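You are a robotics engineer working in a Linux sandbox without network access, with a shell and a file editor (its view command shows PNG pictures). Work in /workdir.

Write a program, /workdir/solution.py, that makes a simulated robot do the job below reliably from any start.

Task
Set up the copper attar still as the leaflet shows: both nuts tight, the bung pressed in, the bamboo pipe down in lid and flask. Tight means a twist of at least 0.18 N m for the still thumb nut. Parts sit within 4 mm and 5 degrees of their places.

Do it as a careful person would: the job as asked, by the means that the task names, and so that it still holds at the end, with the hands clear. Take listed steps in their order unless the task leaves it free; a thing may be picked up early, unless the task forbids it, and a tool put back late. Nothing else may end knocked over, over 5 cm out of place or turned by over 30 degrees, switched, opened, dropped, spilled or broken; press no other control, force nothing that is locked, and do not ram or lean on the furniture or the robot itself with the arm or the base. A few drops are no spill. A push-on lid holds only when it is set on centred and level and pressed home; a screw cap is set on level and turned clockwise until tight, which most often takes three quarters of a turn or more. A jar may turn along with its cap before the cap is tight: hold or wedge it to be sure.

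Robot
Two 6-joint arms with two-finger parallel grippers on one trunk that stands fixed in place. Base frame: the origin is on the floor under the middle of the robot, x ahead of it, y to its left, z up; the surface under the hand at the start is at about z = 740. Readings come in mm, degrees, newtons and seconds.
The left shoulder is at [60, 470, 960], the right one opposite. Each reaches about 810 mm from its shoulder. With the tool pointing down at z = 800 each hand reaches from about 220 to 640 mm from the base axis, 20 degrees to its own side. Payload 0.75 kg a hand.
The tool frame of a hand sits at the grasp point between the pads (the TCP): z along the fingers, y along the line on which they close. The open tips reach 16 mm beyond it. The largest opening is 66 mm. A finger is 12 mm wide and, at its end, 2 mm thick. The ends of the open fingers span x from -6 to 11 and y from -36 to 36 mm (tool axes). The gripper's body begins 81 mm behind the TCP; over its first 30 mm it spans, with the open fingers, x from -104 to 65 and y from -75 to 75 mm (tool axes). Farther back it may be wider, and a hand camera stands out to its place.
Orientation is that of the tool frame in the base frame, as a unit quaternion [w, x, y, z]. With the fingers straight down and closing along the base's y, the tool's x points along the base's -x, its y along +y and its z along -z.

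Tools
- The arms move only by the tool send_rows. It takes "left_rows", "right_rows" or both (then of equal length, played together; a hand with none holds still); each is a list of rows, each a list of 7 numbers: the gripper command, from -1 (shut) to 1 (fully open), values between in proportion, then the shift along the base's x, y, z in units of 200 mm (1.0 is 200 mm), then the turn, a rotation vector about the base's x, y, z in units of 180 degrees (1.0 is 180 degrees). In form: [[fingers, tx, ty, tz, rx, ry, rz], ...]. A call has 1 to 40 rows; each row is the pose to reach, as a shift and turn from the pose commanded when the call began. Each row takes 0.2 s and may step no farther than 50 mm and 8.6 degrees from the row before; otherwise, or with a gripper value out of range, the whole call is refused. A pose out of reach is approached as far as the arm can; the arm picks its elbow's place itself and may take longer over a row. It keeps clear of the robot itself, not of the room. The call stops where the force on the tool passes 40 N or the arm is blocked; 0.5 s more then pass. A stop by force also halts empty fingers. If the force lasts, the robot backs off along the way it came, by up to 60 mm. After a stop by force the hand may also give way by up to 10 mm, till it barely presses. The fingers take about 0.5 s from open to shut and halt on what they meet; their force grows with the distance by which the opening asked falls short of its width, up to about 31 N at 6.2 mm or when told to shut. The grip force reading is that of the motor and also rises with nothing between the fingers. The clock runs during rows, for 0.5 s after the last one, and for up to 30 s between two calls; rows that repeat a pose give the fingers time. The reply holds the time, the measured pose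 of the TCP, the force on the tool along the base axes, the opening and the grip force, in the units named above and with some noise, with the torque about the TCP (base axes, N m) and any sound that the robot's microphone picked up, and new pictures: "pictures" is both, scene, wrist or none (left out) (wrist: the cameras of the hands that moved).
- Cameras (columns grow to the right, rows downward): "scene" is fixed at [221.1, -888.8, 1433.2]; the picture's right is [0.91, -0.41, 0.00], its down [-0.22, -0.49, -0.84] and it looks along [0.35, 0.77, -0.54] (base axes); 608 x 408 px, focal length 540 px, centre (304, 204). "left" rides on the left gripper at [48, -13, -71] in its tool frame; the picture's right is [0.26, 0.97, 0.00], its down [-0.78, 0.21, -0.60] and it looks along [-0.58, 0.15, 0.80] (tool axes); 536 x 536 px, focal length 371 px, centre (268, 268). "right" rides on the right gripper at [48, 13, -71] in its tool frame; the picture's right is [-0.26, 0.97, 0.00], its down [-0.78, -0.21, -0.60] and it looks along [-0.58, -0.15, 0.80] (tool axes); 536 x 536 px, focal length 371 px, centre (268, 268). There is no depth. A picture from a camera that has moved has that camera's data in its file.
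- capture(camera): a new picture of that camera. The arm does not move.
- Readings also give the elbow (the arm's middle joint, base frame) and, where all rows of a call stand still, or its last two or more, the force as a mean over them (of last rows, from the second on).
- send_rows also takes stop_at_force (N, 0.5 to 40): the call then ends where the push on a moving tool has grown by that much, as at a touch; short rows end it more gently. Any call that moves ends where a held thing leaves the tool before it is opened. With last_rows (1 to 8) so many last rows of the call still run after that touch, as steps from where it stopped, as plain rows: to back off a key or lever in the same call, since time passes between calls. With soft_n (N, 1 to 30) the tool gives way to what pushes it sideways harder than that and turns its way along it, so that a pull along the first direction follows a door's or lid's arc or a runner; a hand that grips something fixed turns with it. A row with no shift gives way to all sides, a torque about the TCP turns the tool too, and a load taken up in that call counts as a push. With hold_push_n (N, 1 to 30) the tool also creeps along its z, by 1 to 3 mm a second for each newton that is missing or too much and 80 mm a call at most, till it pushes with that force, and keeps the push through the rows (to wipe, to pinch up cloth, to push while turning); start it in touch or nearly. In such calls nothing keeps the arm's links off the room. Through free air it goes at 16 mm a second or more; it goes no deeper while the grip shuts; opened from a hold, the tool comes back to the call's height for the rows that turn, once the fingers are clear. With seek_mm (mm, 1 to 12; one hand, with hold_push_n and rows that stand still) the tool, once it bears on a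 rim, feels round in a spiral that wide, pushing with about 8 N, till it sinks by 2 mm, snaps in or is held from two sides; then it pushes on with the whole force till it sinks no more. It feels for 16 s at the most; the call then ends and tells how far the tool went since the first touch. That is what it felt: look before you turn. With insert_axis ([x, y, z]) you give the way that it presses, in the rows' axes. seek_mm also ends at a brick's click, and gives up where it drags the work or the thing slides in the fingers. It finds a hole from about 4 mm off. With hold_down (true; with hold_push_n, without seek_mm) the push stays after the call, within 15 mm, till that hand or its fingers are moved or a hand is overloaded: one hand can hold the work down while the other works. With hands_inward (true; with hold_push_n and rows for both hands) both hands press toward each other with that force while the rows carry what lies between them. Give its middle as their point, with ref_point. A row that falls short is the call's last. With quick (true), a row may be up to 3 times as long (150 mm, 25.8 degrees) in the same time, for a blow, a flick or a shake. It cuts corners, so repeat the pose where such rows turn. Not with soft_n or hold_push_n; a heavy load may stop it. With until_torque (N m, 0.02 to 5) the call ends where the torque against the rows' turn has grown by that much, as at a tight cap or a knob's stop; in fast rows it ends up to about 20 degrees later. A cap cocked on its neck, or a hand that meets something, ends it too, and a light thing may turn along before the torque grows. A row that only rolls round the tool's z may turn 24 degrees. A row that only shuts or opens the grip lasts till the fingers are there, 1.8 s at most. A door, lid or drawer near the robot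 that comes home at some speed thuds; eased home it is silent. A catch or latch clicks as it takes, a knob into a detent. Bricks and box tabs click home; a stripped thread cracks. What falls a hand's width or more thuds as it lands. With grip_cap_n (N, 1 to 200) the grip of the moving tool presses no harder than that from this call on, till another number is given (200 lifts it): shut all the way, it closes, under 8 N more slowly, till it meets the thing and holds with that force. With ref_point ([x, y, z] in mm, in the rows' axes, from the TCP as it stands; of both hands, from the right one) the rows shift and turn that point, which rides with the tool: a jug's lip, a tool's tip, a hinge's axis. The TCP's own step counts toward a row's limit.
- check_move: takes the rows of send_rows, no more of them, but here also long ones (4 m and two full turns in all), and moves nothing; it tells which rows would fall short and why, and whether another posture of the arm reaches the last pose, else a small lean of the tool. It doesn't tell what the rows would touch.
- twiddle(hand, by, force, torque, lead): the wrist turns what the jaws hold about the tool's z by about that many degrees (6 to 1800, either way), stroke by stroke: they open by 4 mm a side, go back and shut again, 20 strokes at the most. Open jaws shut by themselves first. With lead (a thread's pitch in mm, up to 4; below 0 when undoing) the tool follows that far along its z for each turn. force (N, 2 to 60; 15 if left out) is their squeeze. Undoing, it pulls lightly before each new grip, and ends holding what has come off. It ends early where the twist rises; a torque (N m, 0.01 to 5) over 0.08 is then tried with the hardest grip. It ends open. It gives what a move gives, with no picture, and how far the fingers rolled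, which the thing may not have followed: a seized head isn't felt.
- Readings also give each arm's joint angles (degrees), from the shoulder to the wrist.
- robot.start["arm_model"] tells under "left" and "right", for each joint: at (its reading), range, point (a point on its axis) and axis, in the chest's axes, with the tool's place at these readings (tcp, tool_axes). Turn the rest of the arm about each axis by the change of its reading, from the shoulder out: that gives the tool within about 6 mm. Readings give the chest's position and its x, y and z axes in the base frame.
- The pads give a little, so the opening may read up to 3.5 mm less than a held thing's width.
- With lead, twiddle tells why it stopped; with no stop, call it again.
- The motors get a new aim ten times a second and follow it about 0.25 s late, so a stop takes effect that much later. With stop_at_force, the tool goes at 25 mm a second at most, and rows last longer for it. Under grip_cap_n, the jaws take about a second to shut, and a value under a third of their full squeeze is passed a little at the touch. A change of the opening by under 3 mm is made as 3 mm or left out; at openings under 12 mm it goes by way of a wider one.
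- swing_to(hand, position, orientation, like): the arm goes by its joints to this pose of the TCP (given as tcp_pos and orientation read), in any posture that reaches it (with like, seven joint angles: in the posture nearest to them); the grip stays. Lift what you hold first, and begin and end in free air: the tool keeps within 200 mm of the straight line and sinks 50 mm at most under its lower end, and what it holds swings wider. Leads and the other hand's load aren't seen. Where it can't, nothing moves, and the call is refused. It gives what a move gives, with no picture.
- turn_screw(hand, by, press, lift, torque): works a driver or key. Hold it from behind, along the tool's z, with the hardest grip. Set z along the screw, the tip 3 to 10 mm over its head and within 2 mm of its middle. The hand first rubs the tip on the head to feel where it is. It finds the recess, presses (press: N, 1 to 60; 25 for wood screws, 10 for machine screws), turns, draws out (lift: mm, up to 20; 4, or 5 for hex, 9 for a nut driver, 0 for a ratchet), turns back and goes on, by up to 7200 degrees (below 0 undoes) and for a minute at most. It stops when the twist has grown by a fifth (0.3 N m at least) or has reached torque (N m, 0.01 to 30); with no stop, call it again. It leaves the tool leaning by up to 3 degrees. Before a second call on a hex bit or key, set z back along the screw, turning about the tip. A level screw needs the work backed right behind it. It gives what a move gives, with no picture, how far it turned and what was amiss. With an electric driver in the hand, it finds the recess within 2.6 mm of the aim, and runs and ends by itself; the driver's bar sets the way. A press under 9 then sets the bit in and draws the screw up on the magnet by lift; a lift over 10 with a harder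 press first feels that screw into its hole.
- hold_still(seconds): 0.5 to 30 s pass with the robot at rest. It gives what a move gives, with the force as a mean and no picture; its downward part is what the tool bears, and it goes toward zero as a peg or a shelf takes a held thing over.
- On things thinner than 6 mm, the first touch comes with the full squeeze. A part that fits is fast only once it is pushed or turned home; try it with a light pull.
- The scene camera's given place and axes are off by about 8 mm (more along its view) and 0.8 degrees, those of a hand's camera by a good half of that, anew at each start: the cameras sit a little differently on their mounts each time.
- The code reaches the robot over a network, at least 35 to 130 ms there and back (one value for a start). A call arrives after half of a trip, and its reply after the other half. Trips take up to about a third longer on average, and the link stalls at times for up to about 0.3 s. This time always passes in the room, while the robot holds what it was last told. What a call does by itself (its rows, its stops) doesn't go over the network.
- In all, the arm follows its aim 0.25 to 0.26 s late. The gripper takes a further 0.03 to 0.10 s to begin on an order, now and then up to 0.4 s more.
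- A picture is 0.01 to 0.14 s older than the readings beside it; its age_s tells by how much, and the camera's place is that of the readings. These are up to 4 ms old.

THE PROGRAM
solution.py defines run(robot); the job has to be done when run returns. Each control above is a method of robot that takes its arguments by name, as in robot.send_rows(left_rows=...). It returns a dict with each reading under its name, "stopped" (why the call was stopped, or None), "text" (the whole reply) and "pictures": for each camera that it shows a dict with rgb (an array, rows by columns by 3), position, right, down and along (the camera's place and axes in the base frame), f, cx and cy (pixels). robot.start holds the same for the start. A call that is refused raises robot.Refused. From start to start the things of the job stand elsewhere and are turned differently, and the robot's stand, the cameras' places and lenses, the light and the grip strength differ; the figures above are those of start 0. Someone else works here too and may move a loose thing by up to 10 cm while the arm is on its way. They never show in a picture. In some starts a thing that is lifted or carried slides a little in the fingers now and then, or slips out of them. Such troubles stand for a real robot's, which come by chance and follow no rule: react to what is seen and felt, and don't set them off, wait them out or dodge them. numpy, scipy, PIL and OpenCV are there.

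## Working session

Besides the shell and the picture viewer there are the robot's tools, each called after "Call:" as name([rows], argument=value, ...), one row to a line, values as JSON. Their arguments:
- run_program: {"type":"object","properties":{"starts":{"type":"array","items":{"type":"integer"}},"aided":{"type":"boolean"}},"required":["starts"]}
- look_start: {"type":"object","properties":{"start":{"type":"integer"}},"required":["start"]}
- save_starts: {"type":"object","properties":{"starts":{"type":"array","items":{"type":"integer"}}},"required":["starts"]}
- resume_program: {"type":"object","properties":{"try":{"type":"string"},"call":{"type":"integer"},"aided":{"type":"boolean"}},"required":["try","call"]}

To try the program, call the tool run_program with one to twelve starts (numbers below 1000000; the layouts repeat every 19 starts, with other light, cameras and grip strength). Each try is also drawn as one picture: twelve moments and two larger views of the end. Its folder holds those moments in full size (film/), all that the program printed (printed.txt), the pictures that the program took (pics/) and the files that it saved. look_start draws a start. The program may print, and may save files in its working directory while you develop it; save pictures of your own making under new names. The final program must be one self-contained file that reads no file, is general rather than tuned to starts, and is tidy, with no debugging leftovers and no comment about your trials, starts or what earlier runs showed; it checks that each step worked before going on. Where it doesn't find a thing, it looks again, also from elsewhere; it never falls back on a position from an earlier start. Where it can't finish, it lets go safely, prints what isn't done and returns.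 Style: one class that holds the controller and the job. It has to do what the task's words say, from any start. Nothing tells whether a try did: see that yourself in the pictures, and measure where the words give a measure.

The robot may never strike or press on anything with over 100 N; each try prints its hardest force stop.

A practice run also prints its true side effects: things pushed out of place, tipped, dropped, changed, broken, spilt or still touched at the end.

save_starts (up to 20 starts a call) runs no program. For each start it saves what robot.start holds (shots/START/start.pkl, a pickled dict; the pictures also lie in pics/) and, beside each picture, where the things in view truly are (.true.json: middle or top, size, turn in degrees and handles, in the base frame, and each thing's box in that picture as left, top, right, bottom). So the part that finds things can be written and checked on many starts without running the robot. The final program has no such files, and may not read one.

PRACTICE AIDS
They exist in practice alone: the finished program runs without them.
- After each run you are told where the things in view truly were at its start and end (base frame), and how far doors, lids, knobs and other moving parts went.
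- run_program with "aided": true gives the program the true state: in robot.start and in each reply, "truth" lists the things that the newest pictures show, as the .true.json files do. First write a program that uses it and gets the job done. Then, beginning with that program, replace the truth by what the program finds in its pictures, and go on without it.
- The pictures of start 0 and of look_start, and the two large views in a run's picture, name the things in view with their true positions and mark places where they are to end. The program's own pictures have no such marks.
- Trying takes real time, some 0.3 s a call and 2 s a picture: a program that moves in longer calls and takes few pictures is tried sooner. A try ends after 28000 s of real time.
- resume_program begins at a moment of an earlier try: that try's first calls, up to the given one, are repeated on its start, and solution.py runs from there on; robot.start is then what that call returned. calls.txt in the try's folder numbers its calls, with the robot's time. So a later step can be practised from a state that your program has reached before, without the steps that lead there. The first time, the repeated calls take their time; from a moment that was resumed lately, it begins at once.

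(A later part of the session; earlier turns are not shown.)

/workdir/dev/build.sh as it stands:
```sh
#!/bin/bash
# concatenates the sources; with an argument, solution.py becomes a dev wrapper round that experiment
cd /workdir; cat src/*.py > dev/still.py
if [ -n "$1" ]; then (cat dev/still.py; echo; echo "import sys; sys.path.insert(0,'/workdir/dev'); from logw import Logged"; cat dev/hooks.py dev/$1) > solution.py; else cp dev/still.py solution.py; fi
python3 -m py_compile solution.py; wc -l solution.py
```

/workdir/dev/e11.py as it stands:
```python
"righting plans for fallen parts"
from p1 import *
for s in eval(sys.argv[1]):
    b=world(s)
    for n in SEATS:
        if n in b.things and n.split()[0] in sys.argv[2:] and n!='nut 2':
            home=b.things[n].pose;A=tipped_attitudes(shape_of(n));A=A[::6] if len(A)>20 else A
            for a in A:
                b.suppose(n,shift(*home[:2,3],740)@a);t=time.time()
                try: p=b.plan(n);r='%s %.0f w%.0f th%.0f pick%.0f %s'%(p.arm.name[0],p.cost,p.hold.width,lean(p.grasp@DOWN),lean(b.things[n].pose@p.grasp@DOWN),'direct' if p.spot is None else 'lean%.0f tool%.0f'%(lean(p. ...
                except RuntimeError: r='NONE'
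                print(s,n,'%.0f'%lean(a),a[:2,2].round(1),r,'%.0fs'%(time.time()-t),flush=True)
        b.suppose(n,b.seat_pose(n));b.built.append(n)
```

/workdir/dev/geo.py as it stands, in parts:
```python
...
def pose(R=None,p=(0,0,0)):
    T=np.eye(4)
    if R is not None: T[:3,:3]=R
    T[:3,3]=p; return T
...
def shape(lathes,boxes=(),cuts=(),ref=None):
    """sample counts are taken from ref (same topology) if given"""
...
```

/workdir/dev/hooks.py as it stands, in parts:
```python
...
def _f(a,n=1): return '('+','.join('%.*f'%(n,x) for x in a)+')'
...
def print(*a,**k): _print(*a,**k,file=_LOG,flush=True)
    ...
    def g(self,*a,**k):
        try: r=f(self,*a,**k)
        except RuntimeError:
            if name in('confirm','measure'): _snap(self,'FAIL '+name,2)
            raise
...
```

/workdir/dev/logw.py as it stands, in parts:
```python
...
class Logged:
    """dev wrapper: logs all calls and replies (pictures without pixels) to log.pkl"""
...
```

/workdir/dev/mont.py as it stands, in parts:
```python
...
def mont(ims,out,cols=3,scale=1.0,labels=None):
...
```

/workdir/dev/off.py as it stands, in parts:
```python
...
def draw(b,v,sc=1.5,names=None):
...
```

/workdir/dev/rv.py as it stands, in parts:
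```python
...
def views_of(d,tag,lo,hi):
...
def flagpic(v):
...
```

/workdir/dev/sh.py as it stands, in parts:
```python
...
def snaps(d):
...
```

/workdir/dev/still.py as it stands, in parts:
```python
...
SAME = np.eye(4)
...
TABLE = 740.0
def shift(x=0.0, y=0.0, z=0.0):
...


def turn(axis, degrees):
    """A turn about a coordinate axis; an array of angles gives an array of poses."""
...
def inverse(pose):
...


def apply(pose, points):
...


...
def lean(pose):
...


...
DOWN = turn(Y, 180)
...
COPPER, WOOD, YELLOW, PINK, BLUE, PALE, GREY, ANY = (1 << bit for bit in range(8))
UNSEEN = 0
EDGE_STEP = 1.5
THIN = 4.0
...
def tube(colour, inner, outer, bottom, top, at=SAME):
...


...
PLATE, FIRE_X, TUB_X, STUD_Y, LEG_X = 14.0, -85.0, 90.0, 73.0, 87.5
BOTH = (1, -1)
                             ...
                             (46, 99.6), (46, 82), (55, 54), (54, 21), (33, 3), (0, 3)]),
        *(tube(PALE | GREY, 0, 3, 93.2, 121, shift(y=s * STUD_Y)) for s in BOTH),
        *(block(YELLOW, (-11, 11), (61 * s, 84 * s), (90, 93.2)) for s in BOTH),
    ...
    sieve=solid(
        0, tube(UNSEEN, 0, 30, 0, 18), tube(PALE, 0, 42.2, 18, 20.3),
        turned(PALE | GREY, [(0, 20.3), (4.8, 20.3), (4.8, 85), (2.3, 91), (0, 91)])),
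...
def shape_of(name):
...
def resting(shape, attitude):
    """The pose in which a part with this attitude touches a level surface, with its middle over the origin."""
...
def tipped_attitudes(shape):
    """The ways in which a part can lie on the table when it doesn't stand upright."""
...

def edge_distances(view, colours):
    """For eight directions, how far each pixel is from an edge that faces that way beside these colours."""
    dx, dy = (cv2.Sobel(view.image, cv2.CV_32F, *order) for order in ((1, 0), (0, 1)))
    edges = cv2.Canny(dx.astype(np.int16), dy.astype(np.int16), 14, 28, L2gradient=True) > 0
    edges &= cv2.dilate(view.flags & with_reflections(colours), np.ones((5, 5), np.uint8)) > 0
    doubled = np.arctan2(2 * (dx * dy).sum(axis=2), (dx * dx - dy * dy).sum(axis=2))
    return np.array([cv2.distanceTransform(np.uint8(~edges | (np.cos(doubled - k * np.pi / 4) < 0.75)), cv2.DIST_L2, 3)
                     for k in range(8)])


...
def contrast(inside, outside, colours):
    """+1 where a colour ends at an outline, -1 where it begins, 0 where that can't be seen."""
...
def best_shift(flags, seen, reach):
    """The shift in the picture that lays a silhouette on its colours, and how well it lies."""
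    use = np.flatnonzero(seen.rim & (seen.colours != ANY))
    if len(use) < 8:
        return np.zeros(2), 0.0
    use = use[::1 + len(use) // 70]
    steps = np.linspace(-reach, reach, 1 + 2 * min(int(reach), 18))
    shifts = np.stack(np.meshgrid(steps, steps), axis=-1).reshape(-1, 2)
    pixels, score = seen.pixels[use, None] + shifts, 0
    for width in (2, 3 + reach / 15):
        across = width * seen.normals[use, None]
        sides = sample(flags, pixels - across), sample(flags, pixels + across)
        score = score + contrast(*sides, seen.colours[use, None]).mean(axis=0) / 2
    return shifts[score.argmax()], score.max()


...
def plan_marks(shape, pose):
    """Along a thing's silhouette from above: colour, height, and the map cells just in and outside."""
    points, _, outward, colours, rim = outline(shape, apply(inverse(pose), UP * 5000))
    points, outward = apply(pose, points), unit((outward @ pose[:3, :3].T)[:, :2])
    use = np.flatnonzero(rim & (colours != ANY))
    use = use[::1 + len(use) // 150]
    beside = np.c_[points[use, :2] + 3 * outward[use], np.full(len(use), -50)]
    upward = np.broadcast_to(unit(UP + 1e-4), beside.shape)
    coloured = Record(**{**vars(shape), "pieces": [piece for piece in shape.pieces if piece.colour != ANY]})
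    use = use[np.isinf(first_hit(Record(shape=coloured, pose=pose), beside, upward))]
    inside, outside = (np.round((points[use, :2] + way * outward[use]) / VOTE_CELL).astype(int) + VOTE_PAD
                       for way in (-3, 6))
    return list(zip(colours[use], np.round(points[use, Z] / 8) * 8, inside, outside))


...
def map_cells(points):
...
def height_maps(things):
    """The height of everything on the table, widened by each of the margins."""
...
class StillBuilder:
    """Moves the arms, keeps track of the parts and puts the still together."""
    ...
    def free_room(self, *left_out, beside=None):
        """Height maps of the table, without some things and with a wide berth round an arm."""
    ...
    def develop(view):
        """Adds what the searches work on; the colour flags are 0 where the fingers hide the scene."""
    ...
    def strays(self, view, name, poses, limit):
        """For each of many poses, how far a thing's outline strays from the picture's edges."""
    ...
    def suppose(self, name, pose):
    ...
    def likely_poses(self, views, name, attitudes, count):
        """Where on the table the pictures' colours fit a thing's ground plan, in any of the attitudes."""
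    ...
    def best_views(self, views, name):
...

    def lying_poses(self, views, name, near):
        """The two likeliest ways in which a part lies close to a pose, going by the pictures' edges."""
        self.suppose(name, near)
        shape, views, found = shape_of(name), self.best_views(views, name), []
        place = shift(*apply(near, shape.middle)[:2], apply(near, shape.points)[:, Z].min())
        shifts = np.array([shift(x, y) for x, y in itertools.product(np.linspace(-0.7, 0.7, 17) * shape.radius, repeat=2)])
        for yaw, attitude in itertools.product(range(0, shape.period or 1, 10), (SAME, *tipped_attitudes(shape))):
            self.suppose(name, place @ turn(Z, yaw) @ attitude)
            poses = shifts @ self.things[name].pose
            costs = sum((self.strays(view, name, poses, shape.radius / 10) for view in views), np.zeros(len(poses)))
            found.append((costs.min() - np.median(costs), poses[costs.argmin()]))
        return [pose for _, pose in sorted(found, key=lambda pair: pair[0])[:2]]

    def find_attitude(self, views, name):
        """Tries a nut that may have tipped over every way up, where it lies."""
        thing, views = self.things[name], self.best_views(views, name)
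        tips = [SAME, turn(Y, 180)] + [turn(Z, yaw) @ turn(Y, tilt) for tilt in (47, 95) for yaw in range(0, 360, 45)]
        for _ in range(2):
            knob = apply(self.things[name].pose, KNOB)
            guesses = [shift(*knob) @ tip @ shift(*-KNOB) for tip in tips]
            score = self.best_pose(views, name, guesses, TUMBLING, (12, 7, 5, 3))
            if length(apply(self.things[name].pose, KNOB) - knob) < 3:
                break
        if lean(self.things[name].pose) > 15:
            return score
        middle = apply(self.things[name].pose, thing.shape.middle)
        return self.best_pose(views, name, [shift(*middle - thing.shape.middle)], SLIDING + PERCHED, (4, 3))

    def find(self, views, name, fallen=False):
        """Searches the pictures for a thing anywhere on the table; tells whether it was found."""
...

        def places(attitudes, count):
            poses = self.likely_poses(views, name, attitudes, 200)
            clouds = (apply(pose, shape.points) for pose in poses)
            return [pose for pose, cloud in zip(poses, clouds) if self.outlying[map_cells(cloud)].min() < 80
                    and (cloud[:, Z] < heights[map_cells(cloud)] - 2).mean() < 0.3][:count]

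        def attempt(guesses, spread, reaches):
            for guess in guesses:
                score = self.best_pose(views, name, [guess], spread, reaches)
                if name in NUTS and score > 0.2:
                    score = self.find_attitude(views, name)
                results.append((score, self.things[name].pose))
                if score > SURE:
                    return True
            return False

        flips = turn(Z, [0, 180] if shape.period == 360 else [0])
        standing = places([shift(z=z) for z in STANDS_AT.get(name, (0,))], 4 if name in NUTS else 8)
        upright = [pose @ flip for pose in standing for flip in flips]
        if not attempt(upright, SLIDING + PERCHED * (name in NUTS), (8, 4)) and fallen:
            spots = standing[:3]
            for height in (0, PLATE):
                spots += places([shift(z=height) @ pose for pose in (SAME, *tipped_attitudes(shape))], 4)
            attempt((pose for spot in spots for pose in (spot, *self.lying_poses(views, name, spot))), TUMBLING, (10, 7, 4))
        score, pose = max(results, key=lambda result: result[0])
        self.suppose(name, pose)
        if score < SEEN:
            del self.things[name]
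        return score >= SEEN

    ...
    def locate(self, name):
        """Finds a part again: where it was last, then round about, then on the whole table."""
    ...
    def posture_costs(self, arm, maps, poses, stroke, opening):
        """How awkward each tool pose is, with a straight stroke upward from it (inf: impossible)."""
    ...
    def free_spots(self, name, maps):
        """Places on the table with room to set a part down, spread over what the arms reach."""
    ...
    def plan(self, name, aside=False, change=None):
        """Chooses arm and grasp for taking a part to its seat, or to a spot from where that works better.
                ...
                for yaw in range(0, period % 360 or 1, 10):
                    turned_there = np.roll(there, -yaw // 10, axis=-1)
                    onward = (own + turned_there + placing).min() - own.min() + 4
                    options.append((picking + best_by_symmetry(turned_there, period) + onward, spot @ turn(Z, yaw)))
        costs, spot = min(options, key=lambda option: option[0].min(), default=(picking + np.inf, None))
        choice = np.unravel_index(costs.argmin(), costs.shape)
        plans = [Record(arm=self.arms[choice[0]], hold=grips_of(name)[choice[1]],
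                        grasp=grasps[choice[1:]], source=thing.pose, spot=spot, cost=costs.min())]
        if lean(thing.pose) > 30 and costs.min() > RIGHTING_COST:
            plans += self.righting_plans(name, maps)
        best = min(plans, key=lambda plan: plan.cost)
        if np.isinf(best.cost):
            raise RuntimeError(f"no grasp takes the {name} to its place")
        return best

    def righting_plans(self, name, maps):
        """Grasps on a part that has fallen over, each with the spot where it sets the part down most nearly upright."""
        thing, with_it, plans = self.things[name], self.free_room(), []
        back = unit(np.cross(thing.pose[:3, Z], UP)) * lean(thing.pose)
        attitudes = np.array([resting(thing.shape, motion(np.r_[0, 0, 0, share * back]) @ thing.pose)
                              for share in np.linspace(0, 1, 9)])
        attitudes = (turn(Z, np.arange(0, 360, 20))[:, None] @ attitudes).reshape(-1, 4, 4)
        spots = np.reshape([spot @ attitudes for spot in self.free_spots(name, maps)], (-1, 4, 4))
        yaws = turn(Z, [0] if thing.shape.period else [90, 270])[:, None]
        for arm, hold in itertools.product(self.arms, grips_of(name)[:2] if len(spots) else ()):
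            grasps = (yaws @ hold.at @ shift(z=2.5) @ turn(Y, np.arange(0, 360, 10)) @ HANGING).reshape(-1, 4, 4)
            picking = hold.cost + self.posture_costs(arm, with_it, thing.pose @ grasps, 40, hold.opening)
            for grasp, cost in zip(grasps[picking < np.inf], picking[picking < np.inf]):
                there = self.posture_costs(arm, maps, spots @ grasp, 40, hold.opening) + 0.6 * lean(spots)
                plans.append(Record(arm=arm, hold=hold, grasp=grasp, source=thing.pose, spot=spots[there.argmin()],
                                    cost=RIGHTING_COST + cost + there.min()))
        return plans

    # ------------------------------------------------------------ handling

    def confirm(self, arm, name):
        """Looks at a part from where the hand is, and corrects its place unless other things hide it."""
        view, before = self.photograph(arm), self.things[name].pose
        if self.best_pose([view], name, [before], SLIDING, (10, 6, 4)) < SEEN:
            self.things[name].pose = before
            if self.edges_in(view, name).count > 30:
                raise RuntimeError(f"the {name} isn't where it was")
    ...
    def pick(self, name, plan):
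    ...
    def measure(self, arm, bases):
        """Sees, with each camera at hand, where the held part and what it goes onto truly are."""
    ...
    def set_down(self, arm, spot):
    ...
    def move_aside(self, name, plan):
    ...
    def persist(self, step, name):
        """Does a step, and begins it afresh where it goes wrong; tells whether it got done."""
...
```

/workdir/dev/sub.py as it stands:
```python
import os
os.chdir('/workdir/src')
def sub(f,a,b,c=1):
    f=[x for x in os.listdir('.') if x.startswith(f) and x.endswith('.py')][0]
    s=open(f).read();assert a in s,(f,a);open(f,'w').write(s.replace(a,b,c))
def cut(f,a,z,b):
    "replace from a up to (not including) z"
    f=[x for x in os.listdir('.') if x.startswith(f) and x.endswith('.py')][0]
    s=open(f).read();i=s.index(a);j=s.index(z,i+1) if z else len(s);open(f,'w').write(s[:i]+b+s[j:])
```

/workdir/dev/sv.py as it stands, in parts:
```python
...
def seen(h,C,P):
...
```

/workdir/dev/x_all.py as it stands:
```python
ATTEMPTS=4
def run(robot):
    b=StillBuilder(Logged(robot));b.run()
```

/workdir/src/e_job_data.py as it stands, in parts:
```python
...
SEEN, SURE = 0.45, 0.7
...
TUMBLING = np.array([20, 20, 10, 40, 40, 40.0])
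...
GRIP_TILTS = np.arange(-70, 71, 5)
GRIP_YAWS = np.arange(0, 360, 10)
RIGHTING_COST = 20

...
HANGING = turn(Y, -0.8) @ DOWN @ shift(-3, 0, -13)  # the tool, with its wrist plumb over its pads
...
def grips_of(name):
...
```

```bash
cd /workdir/dev; python3 - <<'E'
from sub import *
cut('h_','    def righting_plans','    # ------------------------------------------------------------ handling','''    def righting_plans(self, name, maps):
        """Grasps on a round part that has fallen over, each with a spot to set it down as nearly upright as may be."""
        thing, with_it, plans = self.things[name], self.free_room(), []
        attitudes = np.array([resting(thing.shape, turn(X, slant) @ turn(Z, spin * side))
                              for slant in range(0, 130, 15) for spin in (60, 90, 120) for side in BOTH])
        spots = np.reshape([spot @ turn(Z, yaw) @ attitudes
                            for spot in self.free_spots(name, maps) for yaw in range(0, 360, 30)], (-1, 4, 4))
        for arm, hold, tilt in itertools.product(self.arms, grips_of(name), range(0, 360, 10)):
            grasps = turn(Z, GRIP_YAWS) @ hold.at @ shift(z=2.5) @ turn(Y, tilt) @ HANGING
            picking = hold.cost + self.posture_costs(arm, with_it, thing.pose @ grasps, 40, hold.opening)
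            if len(spots) and not hold.rake and np.isfinite(picking.min()):
                there = self.posture_costs(arm, maps, spots @ grasps[0], 40, hold.opening) + 0.6 * lean(spots)
                plans.append(Record(arm=arm, hold=hold, grasp=grasps[picking.argmin()], source=thing.pose,
                                    spot=spots[there.argmin()], cost=RIGHTING_COST + picking.min() + there.min()))
        return plans

''')
sub('h_','if lean(thing.pose) > 30 and costs.min()','if not period and lean(thing.pose) > 30 and costs.min()')
sub('e_','RIGHTING_COST = 20','RIGHTING_COST = 30')
E
bash build.sh x_all.py; python3 e11.py "[10]" burner sieve > /tmp/o1 & python3 e11.py "[5]" sieve flask bung >/tmp/o2; wait; cat /tmp/o1 /tmp/o2; sed -n 1,3p ../runs/050_start67/calls.txt | cut -c1-200
```

```text
2094 solution.py
10 burner 138 [0.  0.7] l 67 w44 th91 pick47 lean30 tool91 3s
10 burner 138 [-0.7  0. ] l 75 w44 th79 pick59 lean30 tool76 2s
10 burner 138 [-0.  -0.7] l 80 w44 th109 pick28 lean60 tool99 2s
10 burner 138 [ 0.7 -0. ] l 87 w44 th131 pick10 lean75 tool107 2s
10 burner 88 [0. 1.] l 28 w44 th46 pick43 lean0 tool46 3s
10 burner 88 [-1.  0.] l 31 w44 th34 pick55 lean0 tool34 6s
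10 burner 88 [-0. -1.] l 50 w44 th59 pick29 lean15 tool60 5s
10 burner 88 [ 1. -0.] l 59 w44 th81 pick8 lean30 tool82 3s
10 sieve 119 [0.  0.9] l 62 w10 th89 pick42 lean30 tool75 3s
10 sieve 119 [-0.9  0. ] l 54 w10 th69 pick51 lean15 tool67 3s
10 sieve 119 [-0.  -0.9] l 73 w10 th99 pick43 lean45 tool124 2s
10 sieve 119 [ 0.9 -0. ] NONE 1s
5 sieve 119 [0.  0.9] l 63 w10 th89 pick42 lean30 tool75 2s
5 sieve 119 [-0.9  0. ] l 54 w10 th69 pick54 lean15 tool75 4s
5 sieve 119 [-0.  -0.9] l 63 w10 th89 pick42 lean30 tool104 2s
5 sieve 119 [ 0.9 -0. ] NONE 1s
5 flask 108 [0. 1.] r 16 w30 th59 pick50 direct 1s
5 flask 108 [-1.  0.] r 66 w30 th99 pick21 lean45 tool111 1s
5 flask 108 [-0. -1.] r 15 w30 th59 pick50 direct 1s
5 flask 108 [ 1. -0.] r 66 w30 th101 pick12 lean45 tool91 1s
5 bung 180 [ 0. -0.] r 95 w34 th141 pick39 lean90 tool52 2s
5 bung 180 [ 0. -0.] r 95 w34 th141 pick39 lean90 tool96 2s
5 bung 180 [0. 0.] r 95 w34 th141 pick39 lean90 tool128 2s
5 bung 180 [-0.  0.] r 95 w34 th141 pick39 lean90 tool84 2s
5 bung 63 [0.  0.9] r 7 w34 th36 pick28 direct 0s
5 bung 63 [-0.9  0. ] r 7 w34 th36 pick28 direct 0s
5 bung 63 [-0.  -0.9] r 8 w34 th49 pick16 direct 0s
5 bung 63 [ 0.9 -0. ] r 7 w34 th44 pick18 direct 0s
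1 1.9 s swing_to
2 3.9 s swing_to
3 7.2 s send_rows
```

```bash
cd /workdir/dev; cat > /tmp/a.py <<'E'
import sys; sys.path.insert(0,'/workdir/dev')
from rv import *
b,views=views_of('050_start67','insta_sieve',231,272)
print(b.find(views,'sieve',True));n='sieve';t=b.things[n];print(t.pose.round(2))
try:
    p=b.plan(n);print(p.arm.name,p.cost,lean(p.grasp@DOWN),lean(t.pose@p.grasp@DOWN),lean(p.spot),p.spot[:3,3])
except RuntimeError as e: print(e)
arm=b.arms[0]
for nm,maps in (('all',b.free_room()),('own',height_maps([t])),('others',b.free_room(n))):
  for z in (45,55,62,70,75,80):
    G=np.array([turn(Z,GRIP_YAWS)@shift(z=z)@turn(Y,tilt)@HANGING for tilt in range(0,360,5)])
    c=b.posture_costs(arm,maps,t.pose@G,40,20);i=np.unravel_index(c.argmin(),c.shape);print(nm,z,np.isfinite(c).sum(),c.min().round(1),i[0]*5,i[1]*10,lean(t.pose@G[i]@DOWN).round())
E
python3 /tmp/a.py
```

```text
True
[[-5.0000e-02 -5.0000e-01  8.6000e-01  5.9588e+02]
 [-1.0000e+00  0.0000e+00 -6.0000e-02  2.1915e+02]
 [ 3.0000e-02 -8.7000e-01 -5.0000e-01  7.8673e+02]
 [ 0.0000e+00  0.0000e+00  0.0000e+00  1.0000e+00]]
no grasp takes the sieve to its place
all 45 0 inf 0 0 120.0
all 55 0 inf 0 0 120.0
all 62 0 inf 0 0 120.0
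all 70 0 inf 0 0 120.0
all 75 0 inf 0 0 120.0
all 80 0 inf 0 0 120.0
own 45 0 inf 0 0 120.0
own 55 0 inf 0 0 120.0
own 62 0 inf 0 0 120.0
own 70 0 inf 0 0 120.0
own 75 0 inf 0 0 120.0
own 80 0 inf 0 0 120.0
others 45 262 2.2 135 80 16.0
others 55 243 2.4 140 80 21.0
others 62 214 2.6 140 80 21.0
others 70 178 2.9 145 80 25.0
others 75 163 3.1 145 80 25.0
others 80 94 3.4 145 80 25.0
```

```bash
cd /workdir/dev; cat > x_tip.py <<'E'
import os
ATTEMPTS=3
def topple(b,name,slant):
    global GRIP_TILTS
    keep=GRIP_TILTS;GRIP_TILTS=np.array([-55,-50,-45,45,50,55])
    try: plan=b.plan(name,aside=True)
    finally: GRIP_TILTS=keep
    b.pick(name,plan);b.measure(plan.arm,[]);arm=plan.arm;maps=b.free_room(name)
    A=np.array([turn(Z,h)@resting(shape_of(name),turn(X,slant)@turn(Z,s)) for h in range(0,360,20) for s in range(0,360,20)])
    spots=np.reshape([s@A for s in b.free_spots(name,maps) if s[0,3]>380],(-1,4,4))
    c=b.posture_costs(arm,maps,spots@inverse(arm.in_hand),40,plan.hold.opening);print('topple',name,c.min(),_f(spots[c.argmin()][:3,3]))
    b.set_down(arm,spots[c.argmin()]);b.things[name].pose=plan.source
def run(robot):
    b=StillBuilder(Logged(robot));b.persist(b.get_ready,'parts')
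    s=int(os.getcwd().split('start')[1])
    def stand(name,again):
        b.locate(name)
        for k in range(4):
            if lean(b.things[name].pose)<10: return print('UPRIGHT',name)
            p=b.plan(name,aside=True);print('release lean %.0f'%lean(p.spot));b.move_aside(name,p)
    for name,slant in {0:[('sieve',95),('burner',100)],5:[('basket',85),('sieve',95)],14:[('burner',85),('flask',90),('bung',100)]}[s]:
        def lay(name,again): topple(b,name,slant)
        if b.persist(lay,name): b.persist(stand,name)
E
bash build.sh x_tip.py
```

```text
2114 solution.py
```

Call:
run_program(starts=[0,5,14])

```text
start 0: the program ran to its end; ended at 433 s after 201 calls; force stops 0; side effects: none; picture: runs/051_start0/film.png
truly, at the start (base frame, mm): clay stove middle [548.0, 5.0, 787.0], turned -93.0 degrees; spirit burner middle [315.0, 437.0, 757.0], turned -21.0 degrees; still pot middle [592.0, 264.0, 800.0], turned -90.0 degrees; steam sieve middle [640.0, 437.0, 785.0], turned 104.0 degrees; petal basket middle [467.0, 431.0, 770.0], turned -102.0 degrees; sealing ring middle [360.0, 85.0, 744.0], turned -90.0 degrees; still lid middle [355.0, 260.0, 766.0], turned -5.0 degrees; cooling tub middle [542.0, -304.0, 772.0], turned -97.0 degrees; receiver flask middle [711.0, -442.0, 802.0], turned -157.0 degrees; bamboo pipe middle [424.0, -362.0, 811.0], turned -87.0 degrees; still thumb nut middle [387.0, -152.0, 748.0], turned 92.0 degrees; still thumb nut middle [366.0, -94.0, 748.0], turned 32.0 degrees; cork bung middle [392.0, -216.0, 752.0], turned -98.0 degrees; nut holder middle [342.0, -46.0, 750.0], turned -105.0 degrees; pipe holder middle [424.0, -362.0, 782.0], turned -87.0 degrees
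truly, at the end (base frame, mm): clay stove middle [548.0, 5.0, 787.0], turned -93.0 degrees; spirit burner middle [315.0, 437.0, 757.0], turned -21.0 degrees; still pot middle [592.0, 264.0, 800.0], turned -90.0 degrees; steam sieve middle [458.0, 315.0, 785.0], turned -125.0 degrees; petal basket middle [467.0, 431.0, 770.0], turned -102.0 degrees; sealing ring middle [360.0, 85.0, 744.0], turned -90.0 degrees; still lid middle [355.0, 260.0, 766.0], turned -5.0 degrees; cooling tub middle [542.0, -304.0, 772.0], turned -97.0 degrees; receiver flask middle [711.0, -442.0, 802.0], turned -157.0 degrees; bamboo pipe middle [424.0, -362.0, 811.0], turned -87.0 degrees; still thumb nut middle [366.0, -94.0, 748.0], turned 32.0 degrees; cork bung middle [392.0, -216.0, 752.0], turned -98.0 degrees; nut holder middle [342.0, -46.0, 750.0], turned -105.0 degrees; pipe holder middle [424.0, -362.0, 782.0], turned -87.0 degrees

start 5: the program ran to its end; ended at 517 s after 252 calls; force stops 0; side effects: none; picture: runs/051_start5/film.png
truly, at the start (base frame, mm): clay stove middle [571.0, 69.0, 787.0], turned -93.0 degrees; spirit burner middle [535.0, 559.0, 757.0], turned 134.0 degrees; still pot middle [641.0, 342.0, 800.0], turned -92.0 degrees; steam sieve middle [715.0, 482.0, 785.0], turned 72.0 degrees; petal basket middle [488.0, 406.0, 770.0], turned -104.0 degrees; sealing ring middle [392.0, 119.0, 744.0], turned -95.0 degrees; still lid middle [348.0, 348.0, 766.0], turned 3.0 degrees; cooling tub middle [578.0, -208.0, 772.0], turned -73.0 degrees; receiver flask middle [563.0, -373.0, 802.0], turned 10.0 degrees; bamboo pipe middle [433.0, -334.0, 811.0], turned -91.0 degrees; still thumb nut middle [415.0, 95.0, 748.0],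 turned -121.0 degrees; still thumb nut middle [298.0, 111.0, 748.0], turned 136.0 degrees; cork bung middle [380.0, -143.0, 752.0], turned 29.0 degrees; nut holder middle [360.0, -15.0, 750.0], turned -90.0 degrees; pipe holder middle [433.0, -334.0, 782.0], turned -91.0 degrees
truly, at the end (base frame, mm): clay stove middle [571.0, 69.0, 787.0], turned -93.0 degrees; spirit burner middle [535.0, 559.0, 757.0], turned 134.0 degrees; still pot middle [641.0, 342.0, 800.0], turned -92.0 degrees; steam sieve middle [494.0, 452.0, 765.0], turned -172.0 degrees; petal basket middle [320.0, 210.0, 770.0], turned -168.0 degrees; sealing ring middle [392.0, 119.0, 744.0], turned -95.0 degrees; still lid middle [348.0, 348.0, 766.0], turned 3.0 degrees; cooling tub middle [578.0, -208.0, 772.0], turned -73.0 degrees; receiver flask middle [563.0, -373.0, 802.0], turned 10.0 degrees; bamboo pipe middle [433.0, -334.0, 811.0], turned -91.0 degrees; still thumb nut middle [415.0, 95.0, 748.0], turned -121.0 degrees; still thumb nut middle [298.0, 111.0, 748.0], turned 136.0 degrees; cork bung middle [380.0, -143.0, 752.0], turned 29.0 degrees; pipe holder middle [433.0, -334.0, 782.0], turned -91.0 degrees; leaflet middle [801.0, 8.0, 873.0], turned -87.0 degrees; nut holder middle [360.0, -15.0, 750.0], turned -90.0 degrees

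start 14: the program ran to its end; ended at 418 s after 220 calls; force stops 0; side effects: none; picture: runs/051_start14/film.png
truly, at the start (base frame, mm): clay stove middle [519.0, -2.0, 787.0], turned -84.0 degrees; spirit burner middle [437.0, 390.0, 757.0], turned -165.0 degrees; still pot middle [512.0, 269.0, 800.0], turned -92.0 degrees; steam sieve middle [693.0, 389.0, 785.0], turned 67.0 degrees; petal basket middle [486.0, 493.0, 770.0], turned -123.0 degrees; sealing ring middle [324.0, 79.0, 744.0], turned -75.0 degrees; still lid middle [322.0, 261.0, 766.0], turned -2.0 degrees; cooling tub middle [562.0, -273.0, 772.0], turned -73.0 degrees; receiver flask middle [582.0, -446.0, 802.0], turned -112.0 degrees; bamboo pipe middle [332.0, -376.0, 811.0], turned -69.0 degrees; still thumb nut middle [286.0, -225.0, 748.0], turned -180.0 degrees; still thumb nut middle [326.0, 108.0, 748.0], turned -141.0 degrees; cork bung middle [309.0, -160.0, 752.0], turned -42.0 degrees; nut holder middle [310.0, -65.0, 750.0], turned -90.0 degrees; pipe holder middle [332.0, -376.0, 782.0], turned -69.0 degrees
truly, at the end (base frame, mm): clay stove middle [519.0, -2.0, 787.0], turned -84.0 degrees; spirit burner middle [437.0, 390.0, 757.0], turned -165.0 degrees; still pot middle [512.0, 269.0, 800.0], turned -92.0 degrees; steam sieve middle [693.0, 389.0, 785.0], turned 67.0 degrees; petal basket middle [486.0, 493.0, 770.0], turned -123.0 degrees; sealing ring middle [324.0, 79.0, 744.0], turned -75.0 degrees; still lid middle [322.0, 261.0, 766.0], turned -2.0 degrees; cooling tub middle [562.0, -273.0, 772.0], turned -73.0 degrees; receiver flask middle [357.0, -216.0, 802.0], turned -107.0 degrees; bamboo pipe middle [332.0, -376.0,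 811.0], turned -69.0 degrees; still thumb nut middle [286.0, -225.0, 748.0], turned -180.0 degrees; still thumb nut middle [326.0, 108.0, 748.0], turned -141.0 degrees; cork bung middle [452.0, -401.0, 752.0], turned -60.0 degrees; pipe holder middle [332.0, -376.0, 782.0], turned -69.0 degrees; nut holder middle [310.0, -65.0, 750.0], turned -90.0 degrees
```

```bash
cd /workdir/runs; for s in 0 5 14; do echo "#### $s"; sed -E 's/ -?[0-9.]+\/[0-9.]+ / /g; s/ -?[0-9.]+\/[0-9.]+ / /g' 051_start$s/dev.txt | grep -v '^$' | cut -c1-200; done
```

```text
#### 0
== saved get_r_parts call 0 t=0 cpu 0
{'nut 1': '(367,-89,740)', 'nut 2': '(388,-147,740)'} ['nut']
== saved lay_sieve call 62 t=112 cpu 31
 plan sieve left cost 23.6 tilt 44 w 9.6 at (637,445,740) lean 0 via(462,328)
  confirm#64 0.97 8.1/0.3 |  confirm#70 0.88 |  gap 9.0
  sieve [0.91, 0.88]  hold#76 (0.7,-0.0,-0.5,-0.0,0.1,-0.1)
topple sieve 5.988147540123429 (491.1,362.7,783.8)
 5.5/0.4 | -2.1/0.2!3 -3.1/0.7!3 -4.0/1.4!3 -4.8/1.4!2 |
== saved stand_sieve call 92 t=189 cpu 32
  sieve [-0.0, -0.01, -0.01]  close#97 sieve False 0.05
  find sieve True (372.7,139.4,795.5) lean 138
  sieve [0.12, 0.24, 0.26]  close#111 sieve False 0.32
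  find sieve True (476.5,343.9,786.8) lean 118
  sieve [0.52, 0.55, 0.52]  close#165 sieve True 0.58
 plan sieve left cost 54.7 tilt 69 w 9.6 at (474,342,787) lean 120 via(456,318)
release lean 15
  confirm#167 0.64 8.1/2.0 |  confirm#175 0.82 0.5/1.3 |  gap 9.0
  sieve [0.82, 0.86]  hold#185 (0.8,0.2,-2.2,2.4,1.6,-1.2)
 2.8/1.5 | 0.3/1.1!6 |  sieve [0.29, 0.92]  close#201 sieve True 0.95
UPRIGHT sieve
== saved lay_burner call 201 t=432 cpu 63
Setback: no grasp takes the burner to its place.
Setback: no grasp takes the burner to its place.
Setback: no grasp takes the burner to its place.
#### 5
== saved get_r_parts call 0 t=0 cpu 0
{'nut 1': '(303,114,740)', 'nut 2': '(420,99,740)'} ['nut']
== saved lay_basket call 62 t=108 cpu 30
 plan basket left cost 24.0 tilt 44 w 19 at (491,411,740) lean 0 via(486,392)
  confirm#64 0.80 6.9/1.6 |  confirm#70 0.80 |  gap 17.4
  basket [0.77, 0.74]  hold#77 (-0.2,-0.1,0.3,-0.2,-0.3,0.5)
topple basket 3.911568870985411 (504.2,411.9,779.8)
 4.0/0.5 | -1.7/0.7!3 -3.1/1.2!3 -4.0/1.2!3 -5.3/1.7!3 |
== saved stand_basket call 93 t=184 cpu 31
  basket [0.22, 0.24, 0.26]  close#98 basket False 0.32
  find basket True (500.6,411.8,778.6) lean 89
  basket [0.83, 0.79]  close#109 basket True 0.82
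 plan basket left cost 18.2 tilt 44 w 19 at (500,412,779) lean 90 via(326,216)
release lean 0
  confirm#112 0.79 5.9/2.8 |  confirm#118 0.72 |  gap 17.4
  basket [0.62, 0.67]  hold#124 (-0.1,-0.2,1.6,0.3,-0.3,-1.7)
 3.7/0.8 | 0.8/1.7!3 -0.4/3.2!7 |UPRIGHT basket
== saved lay_sieve call 136 t=265 cpu 40
 plan sieve left cost 23.8 tilt 44 w 9.6 at (718,488,740) lean 0 via(438,232)
  confirm#139 0.98 7.2/1.2 |  confirm#147 0.95 -0.5/1.3 |  gap 8.9
  sieve [0.86, 0.89]  hold#156 (0.2,-0.0,0.6,-0.7,-0.1,1.1)
topple sieve 5.930193697397553 (509.5,397.4,783.8)
 4.7/0.6 | 0.9/1.4!3 -2.6/1.5!3 -4.7/2.1!4 |
== saved stand_sieve call 172 t=321 cpu 42
  sieve [-0.0, -0.03, 0.15]  close#177 sieve False 0.21
  find sieve True (630.3,264.1,784.2) lean 116
  sieve [0.1, 0.08, 0.5]  close#190 sieve False 0.56
  find sieve True (575.2,-12.2,754.5) lean 93
  sieve [0.12, 0.59, 0.68]  close#242 sieve True 0.74
Setback: no grasp takes the sieve to its place.
  sieve [0.62, 0.52]  close#247 sieve True 0.55
Setback: no grasp takes the sieve to its place.
  sieve [0.57, 0.55, 0.44]  close#252 sieve True 0.50
Setback: no grasp takes the sieve to its place.
#### 14
== saved get_r_parts call 0 t=0 cpu 0
{'nut 1': '(325,110,740)', 'nut 2': '(286,-224,740)'} ['nut']
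== saved lay_burner call 62 t=107 cpu 30
Setback: no grasp takes the burner to its place.
Setback: no grasp takes the burner to its place.
Setback: no grasp takes the burner to its place.
== saved lay_flask call 62 t=107 cpu 33
 plan flask right cost 22.8 tilt 44 w 29.5 at (582,-444,740) lean 0 via(478,-400)
  confirm#67 0.80 9.0/0.3 |  confirm#73 0.91 |  gap 29.2
  flask [0.93, 0.91]  hold#80 (0.3,-0.0,0.2,-0.0,-0.2,0.2)
topple flask 4.994494182723993 (436.2,-279.3,781.0)
 5.1/0.6!1 | 0.5/2.1!4 -2.1/2.0!3 -3.3/1.9!2 -5.5/2.1!3 |
== saved stand_flask call 95 t=189 cpu 34
  flask [0.02, 0.04, 0.09]  close#100 flask False 0.15
  find flask True (414.2,-294.8,792.5) lean 106
  flask [0.84, 0.8]  close#112 flask True 0.83
 plan flask right cost 19.9 tilt 59 w 29.5 at (415,-295,792) lean 105 via(382,-248)
release lean 0
  confirm#115 0.86 7.4/1.0 |  confirm#121 0.87 |  gap 29.2
  flask [0.15, 0.35, 0.83]  hold#127 (2.3,-0.1,2.4,-3.8,34.9,3.1)
 4.4/0.3 | -1.0/0.7!2 -1.4/0.8!5 |UPRIGHT flask
== saved lay_bung call 141 t=272 cpu 44
 plan bung right cost 24.5 tilt 44 w 34 at (309,-158,740) lean 0 via(390,-144)
  confirm#144 0.93 5.7/0.9 |  confirm#149 0.92 -0.8/0.7 |  gap 32.9
  bung [0.89, 0.87]  hold#157 (0.2,-0.0,-1.4,-0.1,0.1,-0.1)
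topple bung 7.299872200494362 (470.0,-412.2,760.9)
 4.9/0.9 | 0.6/0.8!2 0.5/1.1!8 |
== saved stand_bung call 170 t=319 cpu 45
  bung [-0.0, 0.02, 0.15]  close#178 bung False 0.21
  find bung True (473.9,-403.5,747.9) lean 60
  bung [0.95, 0.91]  close#191 bung True 0.94
 plan bung right cost 12.3 tilt 31 w 34 at (473,-403,749) lean 61 via(454,-400)
release lean 0
  confirm#194 0.92 8.7/1.3 |  confirm#201 0.90 -1.1/0.8 |  gap 32.2
  bung [0.85, 0.83]  hold#209 (1.0,-0.0,-0.7,0.1,0.5,-0.2)
 4.8/0.5 | 3.0/0.8!12 |UPRIGHT bung
```

```bash
cd /workdir/dev; cat > /tmp/a.py <<'E'
import sys; sys.path.insert(0,'/workdir/dev')
from rv import *
from sh import snaps
ims=[]
b,views=views_of('051_start5','stand_sieve',178,186);print([v.n for v in views])
del b.things['sieve']
ims+=[draw(b,v,.8) for v in views[:3]]
S=snaps('051_start0');ks=[k for k in S if 160<k<=165]
for k in ks[:1]: c,v=S[k];c.develop(v);ims.append(draw(c,v,.8))
ims+=[cv2.resize(flagpic(v),None,fx=.8,fy=.8) for v in views[:3]]
for k in ks[1:]: c,v=S[k];c.develop(v);ims.append(draw(c,v,.8))
mont(ims,'/workdir/v/m.png',4,1)
E
python3 /tmp/a.py
```

```text
[179, 181, 183]
```

View /workdir/v/m.png

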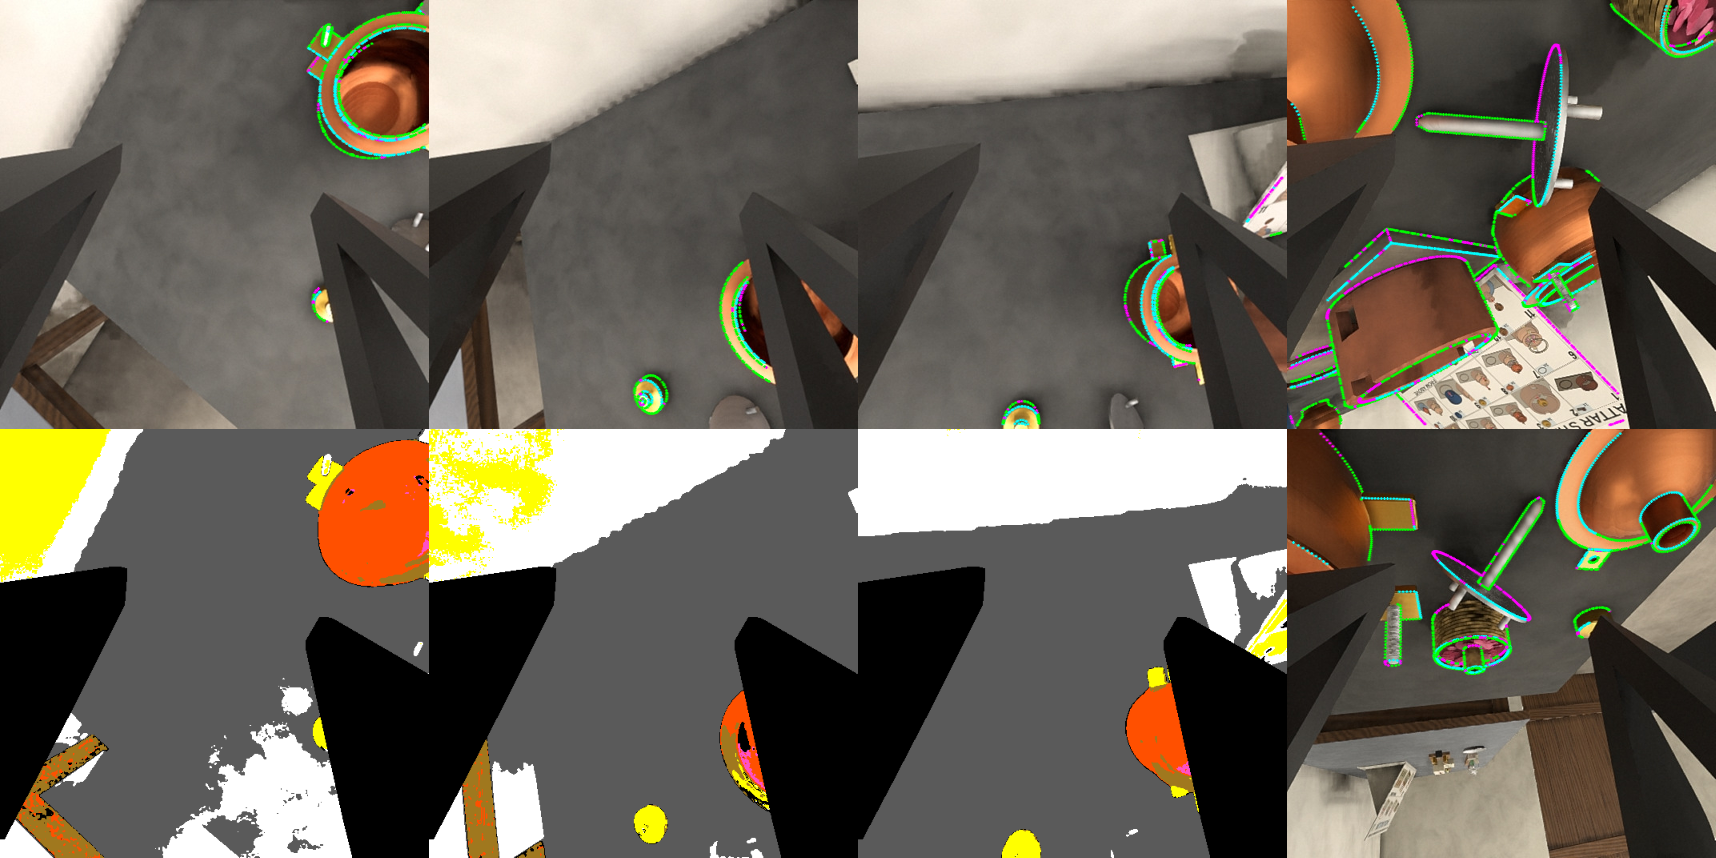

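```bash
cd /workdir/dev; python3 - <<'E'
from sub import *
sub('b_','tube(PALE, 0, 42.2, 18, 20.3)','tube(STEEL, 0, 42.2, 18, 20.3)')
sub('b_','PALE | GREY','STEEL',5)
sub('b_','UNSEEN = 0\n','UNSEEN, STEEL = 0, PALE | GREY\n')
sub('c_','''def edge_distances(''','''def telling(colours):
    """Those of the colours that stand out from the table."""
    return colours - (colours & GREY)


def edge_distances(''')
sub('c_','contrast(*sides, seen.colours[use, None])','contrast(*sides, telling(seen.colours[use, None]))')
sub('c_','return list(zip(colours[use], np.round','return list(zip(telling(colours[use]), np.round')
cut('g_','        def places(attitudes','        def attempt','''        def has_room(pose):
            cloud = apply(pose, shape.points)
            return (self.outlying[map_cells(cloud)].min() < 80 and cloud[:, Z].min() > TABLE - 8
                    and (cloud[:, Z] < heights[map_cells(cloud)] - 5).mean() < 0.3)

        def places(attitudes, count):
            return list(filter(has_room, self.likely_poses(views, name, attitudes, 200)))[:count]

''')
sub('g_','''                results.append((score, self.things[name].pose))
                if score > SURE:
''','''                results.append((score * (1 if has_room(self.things[name].pose) else 0.6), self.things[name].pose))
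                if results[-1][0] > SURE:
''')
E
bash build.sh x_all.py; cat > /tmp/a.py <<'E'
import sys; sys.path.insert(0,'/workdir/dev')
from rv import *
sh=shape_of('sieve')
bp=StillBuilder.best_pose
def w(s,v,n,g,*a,**k):
    r=bp(s,v,n,g,*a,**k);p=s.things[n].pose;w.k+=1
    if r>.5: print('   ',w.k,apply(g[0],sh.middle).round(),g[0][:3,2].round(1),'->',apply(p,sh.middle).round(),p[:3,2].round(1),'%.2f'%r)
    return r
StillBuilder.best_pose=w
for d,tag,lo,hi in (('050_start67','insta_sieve',218,226),('050_start67','insta_sieve',231,272),('051_start0','stand_sieve',98,106),('051_start0','stand_sieve',112,160),('051_start5','stand_sieve',191,238)):
  b,vs=views_of(d,tag,lo,hi);w.k=0
  t=time.time();print(d,len(vs),b.find(vs,'sieve',True),'sieve' in b.things and apply(b.things['sieve'].pose,sh.middle).round(),round(time.time()-t))
E
python3 /tmp/a.py
```

```text
2101 solution.py
    9 [384.  16. 786.] [0. 0. 1.] -> [379.  19. 792.] [-0.2  0.2  1. ] 0.60
    12 [388.  12. 786.] [0. 0. 1.] -> [388.   4. 787.] [0.3 0.1 0.9] 0.56
    15 [384. -12. 786.] [0. 0. 1.] -> [389.   6. 791.] [0.1 0.2 1. ] 0.75
050_start67 3 True [389.   6. 791.] 1
    14 [635. 207. 764.] [ 0.8 -0.2 -0.5] -> [632. 211. 765.] [ 0.8 -0.2 -0.5] 0.70
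050_start67 19 True [632. 211. 765.] 4
    11 [166. 378. 764.] [ 0.8 -0.4 -0.5] -> [186. 382. 749.] [ 0.5 -0.  -0.8] 0.52
    14 [281. 378. 764.] [ 0.6 -0.6 -0.5] -> [308. 379. 748.] [ 0.7  0.  -0.8] 0.51
    16 [355. 118. 764.] [-0.8 -0.2 -0.5] -> [357. 122. 761.] [-0.5 -0.3 -0.8] 0.67
    17 [355. 138. 764.] [-0.9  0.  -0.5] -> [359. 138. 763.] [-0.5 -0.1 -0.8] 0.71
    26 [458. 319. 786.] [0. 0. 1.] -> [454. 320. 788.] [-0.3 -0.1  0.9] 0.71
051_start0 3 True [454. 320. 788.] 2
    21 [448. 308. 764.] [-0.6 -0.6 -0.5] -> [450. 312. 764.] [-0.6 -0.7 -0.5] 0.79
051_start0 20 True [450. 312. 764.] 7
    28 [ 757. -138.  764.] [-0.4  0.8 -0.5] -> [ 746. -139.  763.] [-0.6  0.7 -0.5] 0.52
    29 [ 762. -138.  764.] [-0.6  0.6 -0.5] -> [ 755. -140.  761.] [-0.8  0.5 -0.4] 0.54
051_start5 20 False False 14
```

```bash
cd /workdir/dev; python3 - <<'E'
from sub import *
cut('g_','    def lying_poses','    def find_attitude','''    def lying_poses(self, views, name, spots):
        """The ways in which a part may lie close to any of these poses, the likeliest first, going by edges."""
        shape, found = shape_of(name), []
        steps = np.linspace(-0.7, 0.7, 17) * shape.radius
        shifts = np.array([shift(x, y) for x in steps for y in steps])
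        for spot in spots:
            self.suppose(name, spot)
            showing = self.best_views(views, name)
            place = shift(*apply(spot, shape.middle)[:2], apply(spot, shape.points)[:, Z].min())
            for yaw, attitude in itertools.product(range(0, shape.period or 1, 10), tipped_attitudes(shape)):
                self.suppose(name, place @ turn(Z, yaw) @ attitude)
                poses = shifts @ self.things[name].pose
                costs = sum(self.strays(view, name, poses, shape.radius / 10) for view in showing) + np.zeros(len(poses))
                found.append((costs.min() - np.median(costs), poses[costs.argmin()]))
        return [pose for _, pose in sorted(found, key=lambda pair: pair[0])]

''')
cut('g_','            spots = standing[:3]','        score, pose = max(results','''            spots = [spot for height in (0, PLATE)
                     for spot in places([shift(z=height) @ pose for pose in (SAME, *tipped_attitudes(shape))], 4)]
            # Tilted steel mirrors the table, so that its colour doesn't tell where it is.
            anywhere = [shift(x, y, TABLE) for x in range(190, 830, 70) for y in range(-665, 666, 70)] * (name == "sieve")
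            lying = filter(has_room, self.lying_poses(views, name, [*spots, *filter(has_room, anywhere)]))
            attempt([*itertools.islice(lying, 12), *spots], TUMBLING, (10, 7, 4))
''')
E
bash build.sh x_all.py; python3 /tmp/a.py
```

```text
2106 solution.py
    23 [624. 212. 764.] [ 0.9 -0.  -0.5] -> [634. 217. 767.] [ 0.9 -0.  -0.5] 0.88
050_start67 3 True [634. 217. 767.] 15
    14 [634. 216. 764.] [ 0.9 -0.  -0.5] -> [635. 216. 764.] [ 0.9 -0.1 -0.5] 0.91
050_start67 19 True [635. 216. 764.] 44
    15 [642. 277. 764.] [ 0.8 -0.2 -0.5] -> [632. 259. 743.] [ 0.6 -0.3 -0.7] 0.65
051_start0 3 True [638. 278. 771.] 15
    11 [451. 315. 764.] [-0.6 -0.6 -0.5] -> [450. 313. 765.] [-0.6 -0.7 -0.5] 0.83
051_start0 20 True [450. 313. 765.] 45
    9 [494. 455. 764.] [-0.4  0.8 -0.5] -> [498. 456. 766.] [-0.4  0.8 -0.5] 0.73
051_start5 20 True [498. 456. 766.] 42
```

```bash
cd /workdir/dev; sed -i 's#else cp dev/still.py solution.py; fi#else grep -v "^ *DEBUG and " dev/still.py > solution.py; fi#' build.sh; bash build.sh x_all.py; V="(0,1,2)" python3 ts.py 050_start72 050_start57 | cut -c1-400; timeout 300 python3 fake.py 2>&1 | tail -3 | cut -c1-300
```

```text
2106 solution.py
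050_start72 missing [] stove(7.7,0.3,0.1)0.89 pot(6.5,1.1,-0.1)0.82 lid(6.6,0.1,0.1)0.89 tub(8.0,-0.2)0.92 flask(9.2,-0.3)0.88 basket(5.8,0.5)0.73 ring(7.4,-0.0)0.90 rack(8.0,-0.5,0.3)0.81 pipe(7.9,-0.5,0.3)0.78 sieve(6.3,0.7)0.87 holder(7.3,-0.3,0.0)0.69 burner(6.1,0.2)0.84 bung(7.9,0.2)0.70 nut 1(7.3,-0.6,z-0.1,t0/0)0.87 nut 2(7.7,-0.7,z-2.4,t50/47)0.80
050_start57 missing [] stove(0.1,7.0,0.6)0.88 pot(-2.1,7.6,0.7)0.81 lid(-2.3,5.4,0.2)0.94 tub(2.6,6.2)0.90 flask(4.9,7.3)0.93 basket(-2.8,6.5)0.86 ring(-0.6,5.2)0.85 rack(3.2,4.7,0.8)0.80 pipe(3.1,4.7,0.8)0.87 sieve(-2.9,7.9)0.91 holder(0.4,4.7,0.2)0.91 burner(-3.0,5.6)0.90 bung(1.5,4.8)0.93 nut 1(0.9,4.8,z-0.5,t0/0)0.87 nut 2(3.1,5.5,z-0.4,t15/0)0.76
nudge tub
nudge lid
1000
```

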